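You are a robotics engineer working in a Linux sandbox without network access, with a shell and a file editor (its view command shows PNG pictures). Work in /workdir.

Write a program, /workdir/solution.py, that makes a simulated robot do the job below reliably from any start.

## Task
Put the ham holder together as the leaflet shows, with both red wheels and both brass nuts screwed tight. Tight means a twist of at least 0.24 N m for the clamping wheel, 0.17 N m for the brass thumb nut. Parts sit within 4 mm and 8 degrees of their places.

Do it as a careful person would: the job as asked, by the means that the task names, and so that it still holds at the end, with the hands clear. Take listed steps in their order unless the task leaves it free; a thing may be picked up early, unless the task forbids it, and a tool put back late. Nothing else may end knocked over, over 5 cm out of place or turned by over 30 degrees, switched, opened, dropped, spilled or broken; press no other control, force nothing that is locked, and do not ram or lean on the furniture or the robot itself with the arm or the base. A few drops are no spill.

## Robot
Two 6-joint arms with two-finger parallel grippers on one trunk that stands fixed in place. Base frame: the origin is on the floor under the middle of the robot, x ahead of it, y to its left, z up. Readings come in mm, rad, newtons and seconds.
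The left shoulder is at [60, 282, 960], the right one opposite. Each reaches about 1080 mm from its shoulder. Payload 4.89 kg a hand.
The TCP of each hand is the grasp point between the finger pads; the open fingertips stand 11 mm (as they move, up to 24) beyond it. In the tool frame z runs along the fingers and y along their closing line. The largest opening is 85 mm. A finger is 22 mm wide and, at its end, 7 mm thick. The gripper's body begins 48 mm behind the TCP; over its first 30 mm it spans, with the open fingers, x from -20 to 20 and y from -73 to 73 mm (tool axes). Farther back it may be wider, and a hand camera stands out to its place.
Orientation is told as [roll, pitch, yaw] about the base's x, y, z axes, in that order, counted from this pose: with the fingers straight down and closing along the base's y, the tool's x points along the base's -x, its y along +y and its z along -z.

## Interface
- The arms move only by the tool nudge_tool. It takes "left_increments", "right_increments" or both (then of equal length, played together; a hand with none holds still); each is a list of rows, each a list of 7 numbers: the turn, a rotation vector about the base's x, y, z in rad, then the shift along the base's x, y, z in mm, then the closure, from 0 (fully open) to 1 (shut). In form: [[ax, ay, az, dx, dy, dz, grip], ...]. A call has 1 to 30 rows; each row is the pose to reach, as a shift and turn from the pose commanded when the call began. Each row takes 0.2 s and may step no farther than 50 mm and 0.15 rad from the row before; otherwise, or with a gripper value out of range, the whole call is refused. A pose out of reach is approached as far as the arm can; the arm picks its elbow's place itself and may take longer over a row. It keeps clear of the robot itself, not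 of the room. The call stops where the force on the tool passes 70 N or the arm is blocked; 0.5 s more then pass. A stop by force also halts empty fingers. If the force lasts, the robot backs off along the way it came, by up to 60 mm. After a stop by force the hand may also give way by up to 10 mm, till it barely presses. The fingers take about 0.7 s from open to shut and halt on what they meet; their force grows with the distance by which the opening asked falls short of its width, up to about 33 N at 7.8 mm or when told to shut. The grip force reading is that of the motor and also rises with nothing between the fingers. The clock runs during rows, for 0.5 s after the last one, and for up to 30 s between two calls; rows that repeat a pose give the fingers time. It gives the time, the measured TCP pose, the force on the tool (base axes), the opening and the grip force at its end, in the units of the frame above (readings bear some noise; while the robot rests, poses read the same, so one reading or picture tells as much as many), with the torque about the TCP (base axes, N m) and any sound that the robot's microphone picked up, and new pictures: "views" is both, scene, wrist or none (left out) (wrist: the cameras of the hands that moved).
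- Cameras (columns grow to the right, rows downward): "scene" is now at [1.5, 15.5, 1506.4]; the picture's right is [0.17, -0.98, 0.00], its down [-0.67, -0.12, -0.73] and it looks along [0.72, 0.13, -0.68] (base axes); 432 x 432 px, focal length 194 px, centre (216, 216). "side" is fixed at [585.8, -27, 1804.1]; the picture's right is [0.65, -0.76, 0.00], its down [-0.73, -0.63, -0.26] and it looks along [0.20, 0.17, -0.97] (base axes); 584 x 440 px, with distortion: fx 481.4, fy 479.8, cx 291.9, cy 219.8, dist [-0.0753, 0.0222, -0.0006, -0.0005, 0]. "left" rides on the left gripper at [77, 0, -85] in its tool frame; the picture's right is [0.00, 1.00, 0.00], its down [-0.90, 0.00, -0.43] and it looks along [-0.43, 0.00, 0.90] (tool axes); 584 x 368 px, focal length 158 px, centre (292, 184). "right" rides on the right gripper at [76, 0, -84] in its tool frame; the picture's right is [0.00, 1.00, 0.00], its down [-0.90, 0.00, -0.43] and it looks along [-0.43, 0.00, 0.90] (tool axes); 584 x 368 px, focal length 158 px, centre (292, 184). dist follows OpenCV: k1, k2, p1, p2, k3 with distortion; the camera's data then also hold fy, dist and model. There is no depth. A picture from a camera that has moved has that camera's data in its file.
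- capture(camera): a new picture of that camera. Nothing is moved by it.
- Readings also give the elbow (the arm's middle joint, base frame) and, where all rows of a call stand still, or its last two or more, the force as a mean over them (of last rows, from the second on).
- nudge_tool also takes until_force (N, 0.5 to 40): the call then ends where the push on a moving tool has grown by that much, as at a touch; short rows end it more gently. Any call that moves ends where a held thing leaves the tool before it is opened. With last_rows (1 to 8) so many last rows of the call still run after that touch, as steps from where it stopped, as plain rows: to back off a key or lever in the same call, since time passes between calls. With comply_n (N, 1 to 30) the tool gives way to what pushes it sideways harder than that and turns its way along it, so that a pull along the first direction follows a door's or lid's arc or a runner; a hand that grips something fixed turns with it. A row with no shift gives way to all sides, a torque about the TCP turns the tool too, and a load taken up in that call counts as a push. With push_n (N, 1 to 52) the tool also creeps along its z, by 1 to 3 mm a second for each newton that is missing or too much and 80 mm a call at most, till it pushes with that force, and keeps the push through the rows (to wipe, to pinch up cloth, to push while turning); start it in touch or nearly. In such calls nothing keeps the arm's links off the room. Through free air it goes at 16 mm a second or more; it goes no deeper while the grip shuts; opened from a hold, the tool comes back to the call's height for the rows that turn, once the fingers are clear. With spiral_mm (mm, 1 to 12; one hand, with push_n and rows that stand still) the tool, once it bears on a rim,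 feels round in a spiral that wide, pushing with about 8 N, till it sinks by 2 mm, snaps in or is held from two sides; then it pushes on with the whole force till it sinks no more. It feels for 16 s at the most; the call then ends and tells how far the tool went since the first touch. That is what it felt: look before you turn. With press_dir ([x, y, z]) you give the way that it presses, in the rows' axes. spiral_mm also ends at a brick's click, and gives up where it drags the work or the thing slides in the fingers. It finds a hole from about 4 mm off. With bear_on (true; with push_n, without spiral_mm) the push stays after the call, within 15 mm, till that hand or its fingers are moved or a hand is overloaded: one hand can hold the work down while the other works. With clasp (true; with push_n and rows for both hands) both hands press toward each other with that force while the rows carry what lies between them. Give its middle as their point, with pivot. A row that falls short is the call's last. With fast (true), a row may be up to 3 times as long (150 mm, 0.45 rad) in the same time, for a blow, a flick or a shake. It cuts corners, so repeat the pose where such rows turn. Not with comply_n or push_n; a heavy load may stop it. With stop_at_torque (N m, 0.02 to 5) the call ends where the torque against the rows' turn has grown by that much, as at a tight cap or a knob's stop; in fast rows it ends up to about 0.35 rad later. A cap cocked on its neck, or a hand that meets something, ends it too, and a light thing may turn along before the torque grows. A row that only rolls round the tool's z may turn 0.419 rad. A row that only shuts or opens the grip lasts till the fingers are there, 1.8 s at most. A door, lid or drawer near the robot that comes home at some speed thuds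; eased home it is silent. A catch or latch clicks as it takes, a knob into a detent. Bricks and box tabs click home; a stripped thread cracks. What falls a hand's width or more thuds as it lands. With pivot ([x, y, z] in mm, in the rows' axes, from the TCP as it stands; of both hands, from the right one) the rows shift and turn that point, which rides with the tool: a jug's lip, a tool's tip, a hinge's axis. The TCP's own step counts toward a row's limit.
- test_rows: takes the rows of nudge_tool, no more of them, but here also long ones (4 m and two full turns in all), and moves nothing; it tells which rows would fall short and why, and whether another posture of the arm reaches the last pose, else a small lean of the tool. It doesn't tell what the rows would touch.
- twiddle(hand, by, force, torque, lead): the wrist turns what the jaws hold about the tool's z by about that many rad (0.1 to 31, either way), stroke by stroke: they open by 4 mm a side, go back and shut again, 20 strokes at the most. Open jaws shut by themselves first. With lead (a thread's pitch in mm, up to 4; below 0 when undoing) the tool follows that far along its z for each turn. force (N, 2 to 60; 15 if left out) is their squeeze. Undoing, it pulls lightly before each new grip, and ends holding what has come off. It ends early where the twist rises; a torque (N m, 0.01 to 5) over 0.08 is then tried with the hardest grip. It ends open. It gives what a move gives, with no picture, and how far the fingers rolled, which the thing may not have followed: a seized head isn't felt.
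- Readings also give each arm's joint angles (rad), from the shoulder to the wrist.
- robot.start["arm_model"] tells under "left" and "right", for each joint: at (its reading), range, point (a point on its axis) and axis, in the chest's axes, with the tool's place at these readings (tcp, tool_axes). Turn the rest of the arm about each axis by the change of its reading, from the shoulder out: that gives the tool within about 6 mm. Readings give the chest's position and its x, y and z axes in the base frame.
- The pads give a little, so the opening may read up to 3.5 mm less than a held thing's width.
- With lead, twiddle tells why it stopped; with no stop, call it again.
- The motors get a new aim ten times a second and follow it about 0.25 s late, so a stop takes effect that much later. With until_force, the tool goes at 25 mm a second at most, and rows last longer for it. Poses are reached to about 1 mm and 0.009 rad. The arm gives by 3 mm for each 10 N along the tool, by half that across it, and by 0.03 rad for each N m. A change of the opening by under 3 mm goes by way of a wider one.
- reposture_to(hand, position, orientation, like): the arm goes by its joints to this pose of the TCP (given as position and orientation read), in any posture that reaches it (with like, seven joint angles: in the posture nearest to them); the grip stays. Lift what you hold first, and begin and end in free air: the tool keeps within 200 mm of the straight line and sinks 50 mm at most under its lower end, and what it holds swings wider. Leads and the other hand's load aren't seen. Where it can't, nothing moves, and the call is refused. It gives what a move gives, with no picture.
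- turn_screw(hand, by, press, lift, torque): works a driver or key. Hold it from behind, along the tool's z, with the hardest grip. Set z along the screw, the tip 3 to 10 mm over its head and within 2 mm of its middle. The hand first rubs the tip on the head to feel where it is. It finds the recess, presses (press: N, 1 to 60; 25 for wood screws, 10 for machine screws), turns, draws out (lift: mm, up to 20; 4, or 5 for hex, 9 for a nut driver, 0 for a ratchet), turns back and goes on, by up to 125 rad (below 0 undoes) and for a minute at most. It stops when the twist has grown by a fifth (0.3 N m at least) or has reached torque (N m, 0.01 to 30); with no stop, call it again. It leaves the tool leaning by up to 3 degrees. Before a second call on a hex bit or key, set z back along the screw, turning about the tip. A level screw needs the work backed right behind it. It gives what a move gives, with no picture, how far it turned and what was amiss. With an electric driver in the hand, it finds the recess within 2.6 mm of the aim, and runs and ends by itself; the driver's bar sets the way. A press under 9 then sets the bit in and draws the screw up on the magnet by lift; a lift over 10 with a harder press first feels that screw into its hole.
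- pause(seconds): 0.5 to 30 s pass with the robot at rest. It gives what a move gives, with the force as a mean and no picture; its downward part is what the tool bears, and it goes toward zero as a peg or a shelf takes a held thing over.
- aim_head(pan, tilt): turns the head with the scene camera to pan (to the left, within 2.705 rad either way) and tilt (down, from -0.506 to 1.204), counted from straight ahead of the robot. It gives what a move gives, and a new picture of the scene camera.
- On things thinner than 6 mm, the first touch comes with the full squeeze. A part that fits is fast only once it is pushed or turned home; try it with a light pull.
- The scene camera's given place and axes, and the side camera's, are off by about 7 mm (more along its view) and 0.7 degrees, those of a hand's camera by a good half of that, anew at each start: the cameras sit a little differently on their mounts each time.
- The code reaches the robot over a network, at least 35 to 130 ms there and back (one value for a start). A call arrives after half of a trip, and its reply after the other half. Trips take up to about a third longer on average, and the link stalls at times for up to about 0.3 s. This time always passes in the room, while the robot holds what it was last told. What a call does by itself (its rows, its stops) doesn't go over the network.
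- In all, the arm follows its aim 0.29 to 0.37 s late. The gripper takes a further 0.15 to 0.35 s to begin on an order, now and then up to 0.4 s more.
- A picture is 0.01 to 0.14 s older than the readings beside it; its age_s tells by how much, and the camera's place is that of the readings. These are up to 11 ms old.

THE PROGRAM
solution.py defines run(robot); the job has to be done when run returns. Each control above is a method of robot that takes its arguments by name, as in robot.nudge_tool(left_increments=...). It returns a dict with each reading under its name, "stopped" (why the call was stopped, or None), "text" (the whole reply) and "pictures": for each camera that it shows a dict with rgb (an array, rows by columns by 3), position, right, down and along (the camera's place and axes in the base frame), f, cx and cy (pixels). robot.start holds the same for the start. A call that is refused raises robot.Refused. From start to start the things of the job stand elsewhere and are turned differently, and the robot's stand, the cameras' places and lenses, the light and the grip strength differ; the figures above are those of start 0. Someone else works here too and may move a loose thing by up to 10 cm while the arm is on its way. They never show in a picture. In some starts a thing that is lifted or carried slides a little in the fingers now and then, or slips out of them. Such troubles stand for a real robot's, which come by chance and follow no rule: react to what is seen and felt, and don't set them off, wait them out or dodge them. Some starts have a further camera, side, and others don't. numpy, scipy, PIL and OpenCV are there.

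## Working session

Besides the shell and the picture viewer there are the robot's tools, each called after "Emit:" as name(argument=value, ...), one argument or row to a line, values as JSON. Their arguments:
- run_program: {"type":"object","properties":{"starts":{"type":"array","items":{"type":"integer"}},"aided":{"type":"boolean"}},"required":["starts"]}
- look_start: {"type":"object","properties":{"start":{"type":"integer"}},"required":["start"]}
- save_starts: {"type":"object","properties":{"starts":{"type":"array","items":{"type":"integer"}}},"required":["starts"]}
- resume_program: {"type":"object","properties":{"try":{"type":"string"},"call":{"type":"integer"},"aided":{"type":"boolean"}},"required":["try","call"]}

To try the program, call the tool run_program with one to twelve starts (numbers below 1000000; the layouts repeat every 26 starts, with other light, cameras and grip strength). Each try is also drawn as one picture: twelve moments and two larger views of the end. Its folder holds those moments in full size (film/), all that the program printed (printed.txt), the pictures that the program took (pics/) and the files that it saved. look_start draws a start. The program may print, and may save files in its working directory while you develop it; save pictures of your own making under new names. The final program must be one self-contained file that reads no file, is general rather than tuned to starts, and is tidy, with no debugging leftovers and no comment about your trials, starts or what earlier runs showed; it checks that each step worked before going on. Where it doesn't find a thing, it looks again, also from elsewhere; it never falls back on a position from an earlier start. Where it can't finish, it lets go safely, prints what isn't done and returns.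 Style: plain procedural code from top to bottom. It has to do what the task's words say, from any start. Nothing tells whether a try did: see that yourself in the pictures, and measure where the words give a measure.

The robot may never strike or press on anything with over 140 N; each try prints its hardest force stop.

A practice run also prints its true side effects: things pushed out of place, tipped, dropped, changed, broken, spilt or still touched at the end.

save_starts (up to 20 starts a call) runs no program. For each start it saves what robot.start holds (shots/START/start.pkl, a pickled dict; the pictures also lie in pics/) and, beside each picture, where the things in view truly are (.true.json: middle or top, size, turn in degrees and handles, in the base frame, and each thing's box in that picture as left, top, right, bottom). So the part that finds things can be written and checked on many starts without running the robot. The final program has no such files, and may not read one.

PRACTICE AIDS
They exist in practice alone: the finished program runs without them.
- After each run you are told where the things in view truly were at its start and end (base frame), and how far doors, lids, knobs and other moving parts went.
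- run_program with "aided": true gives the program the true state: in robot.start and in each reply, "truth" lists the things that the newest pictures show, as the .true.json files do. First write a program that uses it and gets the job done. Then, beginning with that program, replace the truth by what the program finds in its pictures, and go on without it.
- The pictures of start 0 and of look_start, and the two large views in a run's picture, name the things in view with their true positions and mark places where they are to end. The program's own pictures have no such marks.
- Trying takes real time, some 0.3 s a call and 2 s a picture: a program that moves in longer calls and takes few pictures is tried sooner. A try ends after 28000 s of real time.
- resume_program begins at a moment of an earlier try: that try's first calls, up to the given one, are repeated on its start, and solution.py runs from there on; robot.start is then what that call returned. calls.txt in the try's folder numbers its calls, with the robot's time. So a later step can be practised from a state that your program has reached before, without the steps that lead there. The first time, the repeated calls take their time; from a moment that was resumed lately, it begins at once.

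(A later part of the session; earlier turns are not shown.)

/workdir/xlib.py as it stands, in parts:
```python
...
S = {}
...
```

```bash
cd /workdir; cut -c1-170 runs/005_start0/printed.txt | head -48; cat > mont.py <<'E'
import pickle,sys
from PIL import Image, ImageDraw
L=pickle.load(open(sys.argv[1],'rb'))
idx=[int(a) for a in sys.argv[2:]]
W=Image.new('RGB',(584*3,300*((len(idx)+2)//3)))
for k,i in enumerate(idx):
    im=Image.fromarray(L[i]['pic']['rgb'][:300]); ImageDraw.Draw(im).text((5,5),f"{i} {L[i]['tag']}",fill=(255,255,0))
    W.paste(im,((k%3)*584,(k//3)*300))
W.save('v/c.png')
print([(i,l['tag']) for i,l in enumerate(L)])
for i,l in enumerate(L):
    print(i,[t['centre'][:2] for t in l['truth'] if 'cradle' in t['name']],end='; ')
E
python3 mont.py runs/005_start0/log.pkl 0 1 5 6 9 13 14 16 17 18 19 20 21 22 25
```

```text
left move [750. 300. 950.] err [-1.4  0.8 -1.4] rot [0.    0.004 0.   ] F [-0.2, -0.5, -0.5] gap 85.3 0.0 None t 1.9
left move [725. 340. 811.] err [1.4 0.4 0.7] rot [-0.002 -0.003 -0.   ] F [0.0, 0.4, -0.8] gap 85.3 0.1 None t 3.5
left move [715.5 359.6 811. ] err [-0.  -0.9  1. ] rot [ 0.0016 -0.0012 -0.001 ] F [-0.8, 0.0, 0.5] gap 85.3 0.0 None t 5.8
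left move [715.5 320.4 811. ] err [-0.3 -0.   0.1] rot [ 0.     0.    -0.001] F [0.0, -0.1, -0.7] gap 85.3 0.1 None t 9.2
left move [699.3 365.  811. ] err [ 0.7  0.4 -0.6] rot [0.    0.    0.004] F [-0.1, 0.1, 0.2] gap 85.3 0.1 None t 13.5
left move [760. 284. 811.] err [-0.1 -0.7  0.9] rot [ 0.004  0.004 -0.003] F [-0.6, -0.4, -0.2] gap 85.3 0.2 None t 16.7
left move [750.5 303.6 811. ] err [-0.1  0.  -0.9] rot [ 0.0031 -0.0025  0.001 ] F [0.4, -0.1, -0.3] gap 85.3 0.1 None t 18.9
left move [750.5 264.4 811. ] err [-0.   0.4  0. ] rot [-0.0015  0.0052  0.001 ] F [0.1, 0.0, -0.9] gap 85.3 0.1 None t 22.3
left move [734.3 309.  811. ] err [-0.3  0.5 -0.1] rot [-0.0021  0.0029  0.002 ] F [0.0, -1.1, -0.3] gap 85.3 0.0 None t 26.7
left move [705. 200. 800.] err [-0.7  0.2  0.4] rot [ 0.002 -0.002 -0.007] F [-1.0, 0.7, -0.1] gap 85.3 0.2 None t 29.9
left move [695.5 219.6 800. ] err [ 1.1 -1.  -0.2] rot [ 0.0016 -0.0012  0.004 ] F [0.5, -1.2, 0.2] gap 85.3 0.0 None t 32.1
left move [695.5 180.4 800. ] err [-0.  -0.4  0.7] rot [0. 0. 0.] F [0.2, 0.6, -0.1] gap 85.3 0.0 None t 35.5
left move [679.3 225.  800. ] err [-0.6  0.8 -0.6] rot [ 0.0021 -0.0019  0.002 ] F [0.5, -0.7, 0.8] gap 85.3 0.0 None t 39.9
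left move [734.  61. 810.] err [ 0.  -0.1 -0.2] rot [ 0.003  0.005 -0.005] F [0.2, -0.8, -0.4] gap 85.3 0.2 None t 43.1
left move [724.5  80.6 810. ] err [ 0.3 -0.3  0.4] rot [0.0028 0.0003 0.004 ] F [0.2, -0.6, -0.5] gap 85.3 0.0 None t 45.3
left move [724.5  41.4 810. ] err [ 0.2  0.5 -0.4] rot [-0.0034  0.0011 -0.004 ] F [0.2, -0.4, 0.5] gap 85.3 0.1 None t 48.9
left move [708.3  86.  810. ] err [-0.4 -0.2 -0.4] rot [-0.0029 -0.0041  0.006 ] F [0.1, 0.2, -0.7] gap 85.3 0.0 None t 53.2
left move [750. 300. 850.] err [-0.9 -1.1 -0.5] rot [-0.    -0.004 -0.004] F [0.4, -0.6, -0.3] gap 85.3 0.0 None t 56.4
left move [743. 510. 825.] err [0.9 0.9 1.3] rot [ 0.002  0.005 -0.002] F [0.6, -0.1, 0.6] gap 85.3 0.1 None t 58.3
left move [733.5 529.6 825. ] err [ 0.8  0.  -0.2] rot [ 0.0042 -0.0059  0.002 ] F [-0.9, -0.1, -0.5] gap 85.3 0.1 None t 60.5
left move [733.5 490.4 825. ] err [-1.4  0.5 -0.2] rot [ 0.0071  0.0056 -0.001 ] F [-0.2, -0.2, 0.5] gap 85.3 0.0 None t 64.0
left move [717.3 535.  825. ] err [1.2 0.1 0.2] rot [-0.0001  0.003   0.002 ] F [-0.1, -0.8, -0.3] gap 85.3 0.1 None t 68.3
left move [915. 521. 810.] err [-0.4 -0.9 -0.5] rot [0.    0.    0.002] F [0.2, -0.6, 0.4] gap 85.3 0.2 None t 71.5
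left move [905.5 540.6 810. ] err [0.1 0.5 0.6] rot [ 0.0023 -0.0019 -0.003 ] F [0.1, -1.0, 0.4] gap 85.3 0.1 None t 73.7
left move [905.5 501.4 810. ] err [-0.6  1.  -0.2] rot [-0.0016 -0.0012  0.001 ] F [0.2, 0.0, -0.3] gap 85.3 0.1 None t 77.1
left move [889.3 546.  810. ] err [ 0.6 -0.4  0. ] rot [-0.0019 -0.0031  0.001 ] F [-0.2, -0.6, 0.1] gap 85.3 0.0 None t 81.5
left move [890. 400. 850.] err [0.5 0.2 0.6] rot [-0.    -0.002 -0.001] F [0.2, 1.2, 0.7] gap 85.3 0.1 None t 84.7
left move [914. 320. 835.] err [-1.4 -0.6  0.6] rot [0.002 0.    0.   ] F [-0.4, 0.6, 0.2] gap 85.3 0.1 None t 86.0
left move [904.5 339.6 835. ] err [ 0.7 -0.9 -1.3] rot [0.    0.    0.001] F [0.8, 0.1, 0.2] gap 85.3 0.1 None t 88.2
left move [904.5 300.4 835. ] err [ 0.1  0.5 -0.1] rot [-0.0041  0.0019 -0.001 ] F [0.5, -0.8, 0.0] gap 85.3 0.1 None t 91.6
left move [888.3 345.  835. ] err [-0.8  0.1  0.6] rot [-0.0051  0.0019 -0.    ] F [-0.1, -0.3, -0.2] gap 85.3 0.1 None t 96.0
left move [850. 200. 950.] err [ 0.8 -0.3 -0.5] rot [0.003 0.002 0.002] F [-0.1, 0.8, 0.0] gap 85.3 0.1 None t 99.2
left move [855.  70. 947.] err [-0.1  1.   1.9] rot [ 0.004 -0.004 -0.004] F [-1.0, -0.5, 0.6] gap 85.3 0.1 None t 100.8
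left move [847.4  52.1 947. ] err [ 0.1 -0.5 -1.1] rot [-0.0014  0.0014  0.002 ] F [0.3, -0.7, -0.2] gap 85.3 0.0 None t 102.8
left move [829.3  45.  947. ] err [-0.4  0.4 -0.3] rot [ 0.0001  0.004  -0.002 ] F [-1.2, 0.1, -0.3] gap 85.3 0.1 None t 104.8
left move [850. 200. 950.] err [-1.2 -1.3  1.8] rot [-0.002 -0.004 -0.001] F [-0.4, 0.1, 0.7] gap 85.3 0.0 None t 106.4
left move [870. 120. 830.] err [ 0.4  0.5 -1.9] rot [ 0.003  0.    -0.001] F [0.1, -0.3, 0.0] gap 85.3 0.2 None t 107.9
left move [860. 130. 830.] err [ 1.7  0.4 -0.7] rot [ 0.0014 -0.0014  0.002 ] F [0.1, -0.2, 0.0] gap 85.3 0.0 None t 109.9
left move [800. 300. 950.] err [-0.5  0.4  0.1] rot [-0.004 -0.002  0.002] F [-0.5, -1.0, -0.7] gap 85.3 0.1 None t 111.9
right move [ 780. -120.  950.] err [-0.9 -2.8  0.6] rot [0.    0.002 0.   ] F [1.2, -0.5, 0.1] gap 85.2 0.0 None t 114.2
right move [791. -50. 845.] err [ 0.8  1.4 -1.4] rot [-0.002  0.     0.   ] F [-0.8, -0.5, 0.3] gap 85.2 0.1 None t 115.8
right move [781.5 -30.4 845. ] err [ 0.7  0.6 -0.1] rot [0.    0.    0.001] F [0.1, 0.3, -0.2] gap 85.2 0.0 None t 118.0
right move [781.5 -69.6 845. ] err [0.3 0.2 0.4] rot [0.    0.    0.001] F [0.6, 0.1, 0.4] gap 85.2 0.1 None t 121.4
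right move [765.3 -25.  845. ] err [-0.5  1.   1. ] rot [ 0.001  0.    -0.001] F [0.6, 0.7, 0.6] gap 85.2 0.1 None t 125.8
right move [ 801. -176.  845.] err [-1.1 -0.7 -0.7] rot [ 0.005 -0.    -0.002] F [0.3, 0.6, -0.5] gap 85.2 0.1 None t 129.0
right move [ 791.5 -156.4  845. ] err [ 1.7 -0.2 -0.3] rot [-0.0012 -0.0016  0.002 ] F [-0.3, -0.3, -0.8] gap 85.2 0.1 None t 131.2
right move [ 791.5 -195.6  845. ] err [-1.4  0.2  0.1] rot [-0.0016 -0.0012 -0.    ] F [0.4, 0.1, -0.4] gap 85.2 0.0 None t 134.6
right move [ 775.3 -151.   845. ] err [0.4 0.4 0.9] rot [ 0.002   0.0001 -0.001 ] F [1.0, -0.2, -0.4] gap 85.2 0.0 None t 139.0
[(0, 'over'), (1, 'wheel'), (2, 'wheel'), (3, 'wheel'), (4, 'wheel'), (5, 'dowel'), (6, 'dowel'), (7, 'dowel'), (8, 'dowel'), (9, 'nut'), (10, 'nut'), (11, 'nut'), (12, 'nut'), (13, 'bar'), (14, 'bar'), (15, 'bar'), (16, 'bar'), (17, 'cradle'), (18, 'cradle'), (19, 'cradle'), (20, 'cradle'), (21, 'dish'), (22, 'dish'), (23, 'dish'), (24, 'dish'), (25, 'boss'), (26, 'boss'), (27, 'boss'), (28, 'boss'), (29, 'board'), (30, 'rod'), (31, 'rod'), (32, 'rod'), (33, 'peg'), (34, 'peg'), (35, 'over'), (36, 'saddle'), (37, 'saddle'), (38, 'saddle'), (39, 'saddle'), (40, 'arm'), (41, 'arm'), (42, 'arm'), (43, 'arm'), (44, 'post'), (45, 'post'), (46, 'post'), (47, 'post'), (48, 'grasp'), (49, 'grasp'), (50, 'end')]
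0 [[718.0, 510.0]]; 1 [[718.0, 510.0]]; 2 [[718.0, 510.0]]; 3 [[718.0, 510.0]]; 4 [[718.0, 510.0]]; 5 [[718.0, 510.0]]; 6 [[718.0, 510.0]]; 7 [[718.0, 510.0]]; 8 [[718.0, 510.0]]; 9 [[718.0, 510.0]]; 10 [[718.0, 510.0]]; 11 [[718.0, 510.0]]; 12 [[718.0, 510.0]]; 13 [[718.0, 510.0]]; 14 [[718.0, 510.0]]; 15 [[718.0, 510.0]]; 16 [[718.0, 510.0]]; 17 [[747.0, 573.0]]; 18 [[747.0, 573.0]]; 19 [[747.0, 573.0]]; 20 [[747.0, 573.0]]; 21 [[747.0, 573.0]]; 22 [[747.0, 573.0]]; 23 [[747.0, 573.0]]; 24 [[747.0, 573.0]]; 25 [[747.0, 573.0]]; 26 [[747.0, 573.0]]; 27 [[747.0, 573.0]]; 28 [[747.0, 573.0]]; 29 [[747.0, 573.0]]; 30 [[747.0, 573.0]]; 31 [[747.0, 573.0]]; 32 [[747.0, 573.0]]; 33 [[747.0, 573.0]]; 34 [[747.0, 573.0]]; 35 [[747.0, 573.0]]; 36 [[747.0, 573.0]]; 37 [[747.0, 573.0]]; 38 [[747.0, 573.0]]; 39 [[747.0, 573.0]]; 40 [[747.0, 573.0]]; 41 [[747.0, 573.0]]; 42 [[747.0, 573.0]]; 43 [[747.0, 573.0]]; 44 [[747.0, 573.0]]; 45 [[747.0, 573.0]]; 46 [[747.0, 573.0]]; 47 [[747.0, 573.0]]; 48 [[747.0, 573.0]]; 49 [[747.0, 573.0]]; 50 [[747.0, 573.0]]; 
```

View /workdir/v/c.png

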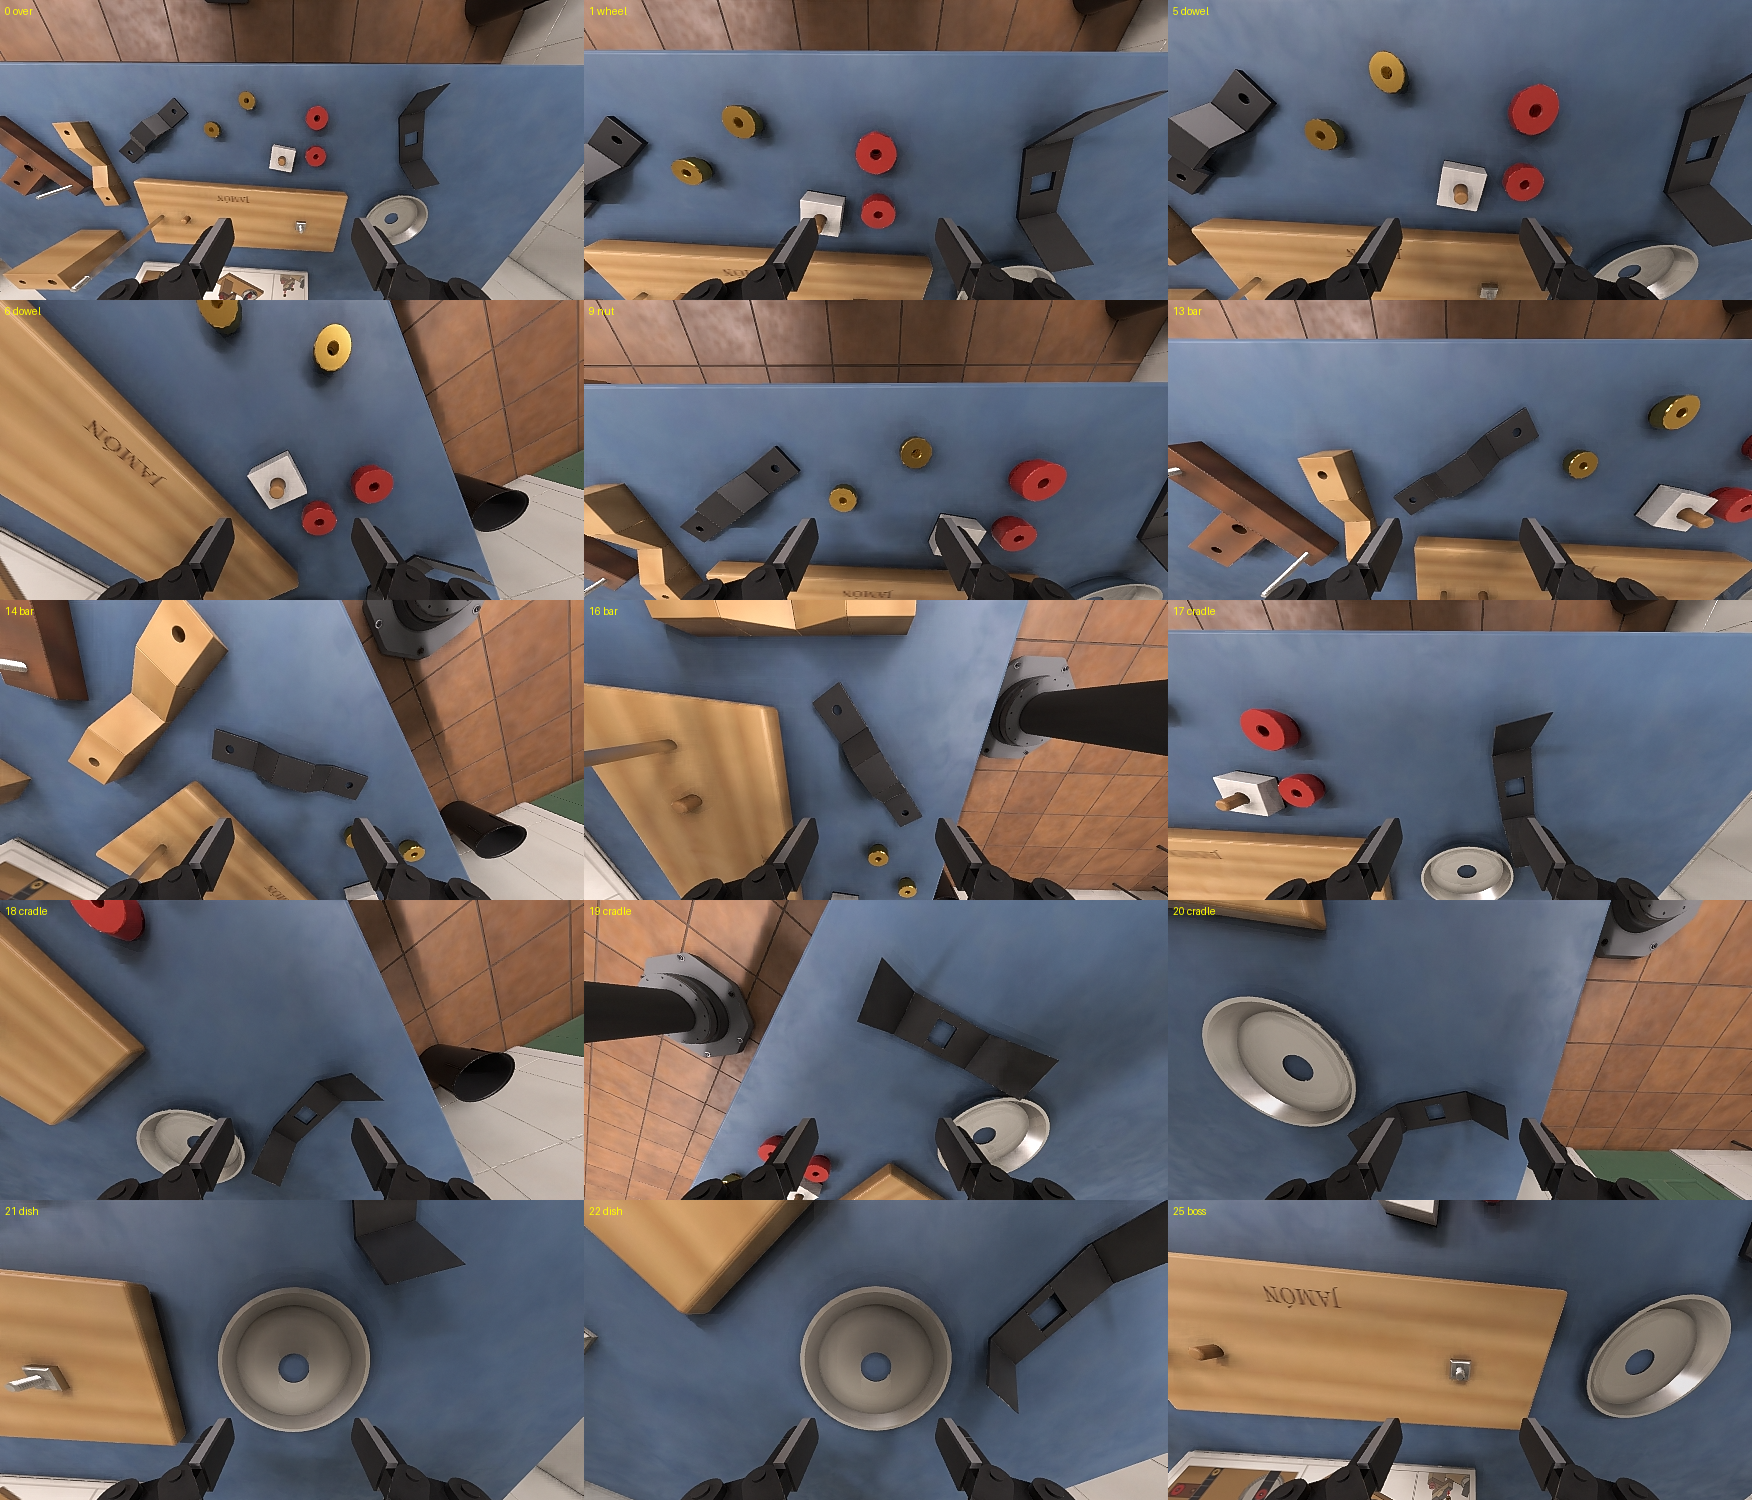

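```bash
cd /workdir; python3 mont.py runs/005_start0/log.pkl 26 29 30 32 33 35 36 37 40 41 42 43 44 47 49 >/dev/null
```

```text
(no output)
```

View /workdir/v/c.png

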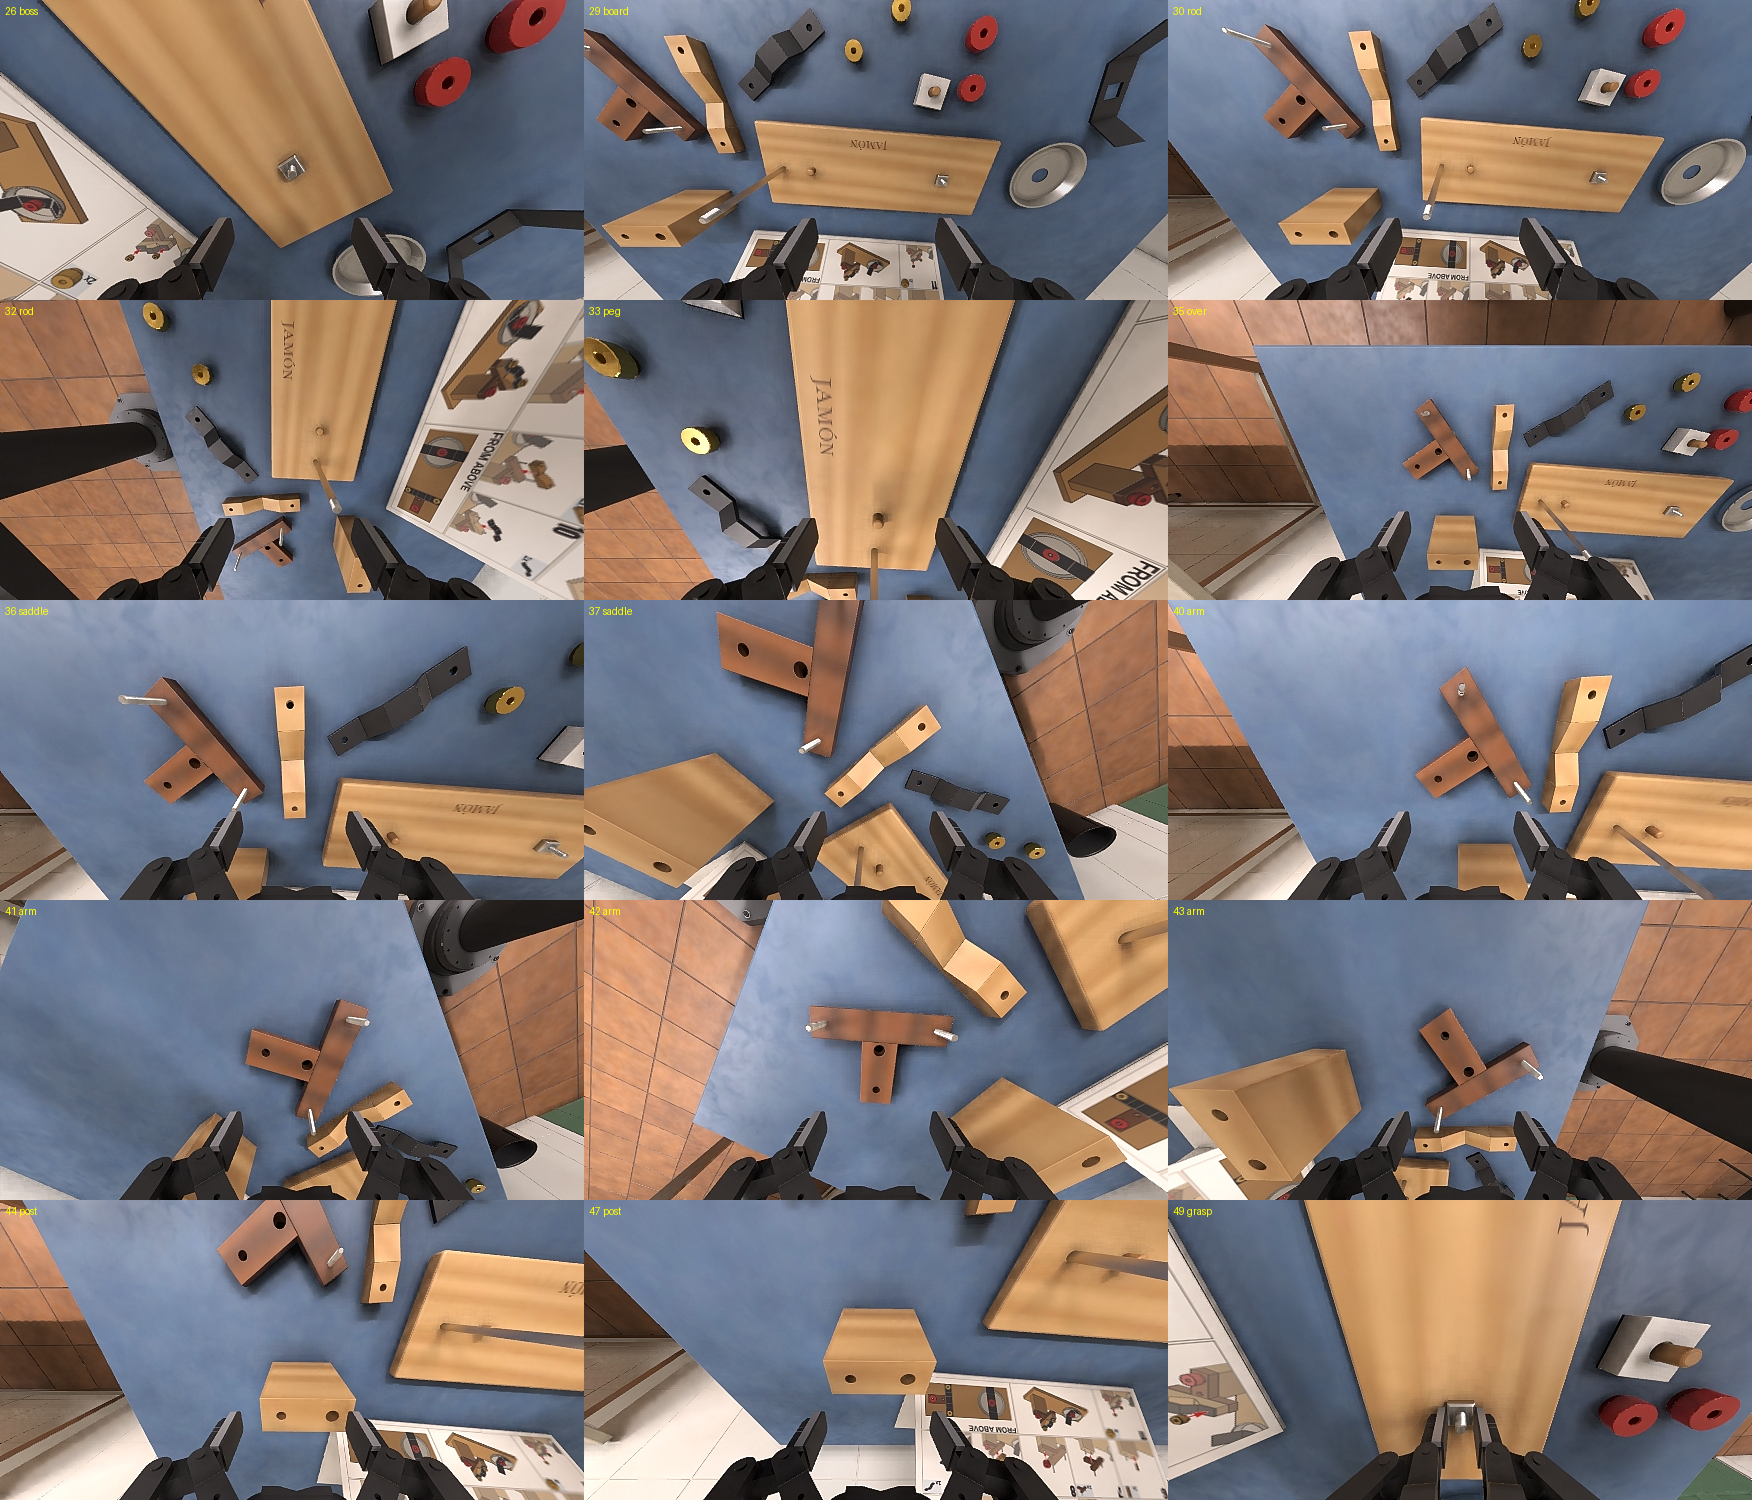

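```bash
cd /workdir; cat > ba.py <<'E'
import pickle,numpy as np,cv2
from scipy.spatial.transform import Rotation as Rot
from scipy.optimize import least_squares
L=pickle.load(open('runs/005_start0/log.pkl','rb'))
DOWN=np.diag([-1.,1,-1])
for cam in('left','right'):
    offs=[]
    for l in L:
        if l['cam']!=cam: continue
        p=l['pic'];S=l['S']
        R=Rot.from_euler('xyz',S[cam+'_orientation']).as_matrix()@DOWN;t=np.array(S[cam+'_position'])
        C=np.c_[p['right'],p['down'],p['along']]
        offs.append(np.r_[R.T@(p['position']-t),Rot.from_matrix(R.T@C).as_rotvec()])
    offs=np.array(offs);np.set_printoptions(suppress=True,precision=4)
    print(cam,offs.mean(0),offs.std(0),abs(offs-offs.mean(0)).max(0))
print(L[3]['S']);print({k:v for k,v in L[3]['pic'].items() if k!='rgb'})
E
python3 ba.py; python3 - <<'E'
import pickle,cv2,numpy as np
L=pickle.load(open('/workdir/runs/005_start0/log.pkl','rb'))
def crop(i,u,v,r=45,k=6): 
    im=L[i]['pic']['rgb'][v-r:v+r,u-r:u+r]
    return cv2.resize(im,None,fx=k,fy=k,interpolation=cv2.INTER_NEAREST)
W=np.vstack([np.hstack([crop(1,292,165),crop(9,335,155),crop(5,295,190)]),np.hstack([crop(21,45,180),crop(26,292,165),crop(19,360,133)])])
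cv2.imwrite('/workdir/v/a.png',W[...,::-1])
E
```

```text
left [ 76.6168  -0.0533 -84.3916  -0.3495  -0.3491   1.542 ] [0.2171 0.2817 0.23   0.0011 0.001  0.0004] [0.4609 0.5461 0.9626 0.0027 0.003  0.001 ]
right [ 76.1517  -0.2889 -84.5271  -0.3496  -0.3489   1.5419] [0.3856 0.2732 0.1997 0.0006 0.001  0.0005] [0.7064 0.4882 0.3783 0.0015 0.0021 0.001 ]
{'stopped': None, 'time_s': 9.2, 'left_position': [715.2, 320.4, 811.1], 'left_orientation': [0.0, 0.0, -0.901], 'left_ft_force': [0.0, -0.1, -0.7], 'left_torque': [-0.03, 0.01, 0.0], 'left_finger_gap': 85.3, 'left_grip_force': 0.1, 'left_joint angles': [-0.052, 0.625, 0.0, 1.644, 2.269, 1.571, -0.955], 'left_elbow': [306.1, 426.0, 1305.1], 'right_position': [535.3, -166.2, 1092.1], 'right_orientation': [0.0, 0.0, 0.0], 'right_ft_force': [0.1, 0.3, 0.7], 'right_torque': [-0.02, 0.02, -0.02], 'right_finger_gap': 85.2, 'right_grip_force': 0.1, 'right_joint angles': [0.239, 0.079, 0.0, 1.62, 1.698, 1.571, 0.239], 'right_elbow': [87.4, -405.3, 1384.6], 'chest position': [-0.1, -0.1, 960.0], 'chest axes': [[1.0, 0.0, 0.0], [0.0, 1.0, 0.0], [0.0, 0.0, 1.0]], 'head pan, tilt': [0.176, 0.75], 'truth': [{'name': 'ham holder board', 'centre': [881.0, 204.0, 824.0], 'size': [400.0, 150.0, 169.0], 'yaw': -94.0, 'tilt': 0, 'foot_top_z': [740.0, 909.0]}, {'name': 'fat dish', 'centre': [890.0, 521.0, 748.0], 'size': [132.0, 132.0, 17.0], 'yaw': -98.0, 'tilt': 0, 'foot_top_z': [740.0, 757.0]}, {'name': 'ham cradle', 'centre': [718.0, 510.0, 763.0], 'size': [40.0, 152.0, 46.0], 'yaw': -73.0, 'tilt': 0, 'foot_top_z': [740.0, 786.0]}, {'name': 'wooden post', 'centre': [943.0, -137.0, 795.0], 'size': [90.0, 40.0, 110.0], 'yaw': -91.0, 'tilt': 0, 'foot_top_z': [740.0, 850.0]}, {'name': 'dowel', 'centre': [751.0, 284.0, 760.0], 'size': [12.0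, 12.0, 32.0], 'yaw': -101.0, 'tilt': 0, 'foot_top_z': [744.0, 776.0]}, {'name': 'cross arm', 'centre': [776.0, -176.0, 772.0], 'size': [111.0, 150.0, 64.0], 'yaw': -56.0, 'tilt': 0, 'foot_top_z': [740.0, 804.0]}, {'name': 'hoof saddle', 'centre': [766.0, -50.0, 753.0], 'size': [28.0, 150.0, 26.0], 'yaw': -87.0, 'tilt': 0, 'foot_top_z': [740.0, 766.0]}, {'name': 'clamp bar', 'centre': [709.0, 61.0, 750.0], 'size': [28.0, 150.0, 21.0], 'yaw': 34.0, 'tilt': 0, 'foot_top_z': [740.0, 761.0]}, {'name': 'clamping wheel', 'centre': [685.0, 340.0, 750.0], 'size': [34.0, 34.0, 20.0], 'yaw': -66.0, 'tilt': 0, 'foot_top_z': [740.0, 760.0]}, {'name': 'brass thumb nut', 'centre': [660.0, 232.0, 748.0], 'size': [25.0, 25.0, 16.0], 'yaw': -105.0, 'tilt': 0, 'foot_top_z': [740.0, 756.0]}, {'name': 'clamping wheel', 'centre': [746.0, 342.0, 750.0], 'size': [34.0, 34.0, 20.0], 'yaw': -97.0, 'tilt': 0, 'foot_top_z': [740.0, 760.0]}, {'name': 'brass thumb nut', 'centre': [703.0, 170.0, 748.0], 'size': [25.0, 25.0, 16.0], 'yaw': -91.0, 'tilt': 0, 'foot_top_z': [740.0, 756.0]}, {'name': 'dowel holder', 'centre': [751.0, 284.0, 750.0], 'size': [40.0, 40.0, 20.0], 'yaw': -101.0, 'tilt': 0, 'foot_top_z': [740.0, 760.0]}], 'arm_model': {'left': {'at': [-0.00314, 0.02723, 0.0, 1.82369, 1.85092, 1.5708, -0.00332], 'range': [[-2.96706, 2.96706], [-1.65806, 1.95477], [0.0, 0.0], [0.03491, 2.86234], [-1.15192, 4.76475], [-2.96706, 2.96706], [-3.05433, 3.05433]], 'point': [[60.0, 420.0, 0.0], [60.4, 282.0, 0.0], [60.4, 282.0, 0.0], [71.6, 413.0, 424.8], [448.3, 414.3, 316.5], [448.7, 287.3, 316.5], [548.7, 287.6, 216.5]], 'axis': [[0.0, 0.0, -1.0], [-0.0032, 1.0, 0.0], [0.0, 0.0, 0.0], [-0.0032, 1.0, 0.0], [0.0032, -1.0, 0.0], [1.0, 0.0032, 0.0], [0.0, 0.0, 1.0]], 'slides': [False, False, False, False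, False, False, False], 'tcp': [548.7, 287.6, 74.4], 'tool_axes': [[-1.0, 0.0, 0.0], [0.0, 1.0, 0.0], [0.0, 0.0, -1.0]]}, 'right': {'at': [0.23911, 0.07784, 0.0, 1.61949, 1.69733, 1.5708, 0.23911], 'range': [[-2.96706, 2.96706], [-1.65806, 1.95477], [0.0, 0.0], [0.03491, 2.86234], [-1.15192, 4.76475], [-2.96706, 2.96706], [-3.05433, 3.05433]], 'point': [[60.0, -420.0, 0.0], [27.3, -285.9, 0.0], [27.3, -285.9, 0.0], [90.5, -405.4, 423.7], [468.3, -313.3, 374.2], [438.2, -189.9, 374.2], [535.3, -166.2, 274.2]], 'axis': [[0.0, 0.0, 1.0], [-0.2368, 0.9715, 0.0], [0.0, 0.0, 0.0], [-0.2368, 0.9715, 0.0], [0.2368, -0.9715, 0.0], [-0.9715, -0.2368, 0.0001], [0.0, 0.0, -1.0]], 'slides': [False, False, False, False, False, False, False], 'tcp': [535.3, -166.2, 132.1], 'tool_axes': [[-1.0, 0.0, 0.0], [0.0, 1.0, 0.0], [0.0, 0.0, -1.0]]}}, "left joints allow a turn about the tool's z of": [2.094, -4.014]}
{'position': array([667.9, 380.8, 895.3]), 'right': array([0.7837, 0.6212, 0.0017]), 'down': array([ 0.5599, -0.7073,  0.4315]), 'along': array([ 0.2693, -0.3372, -0.9021]), 'f': 158.2, 'cx': 292.0, 'cy': 184.0, 'age_s': 0.021}
```

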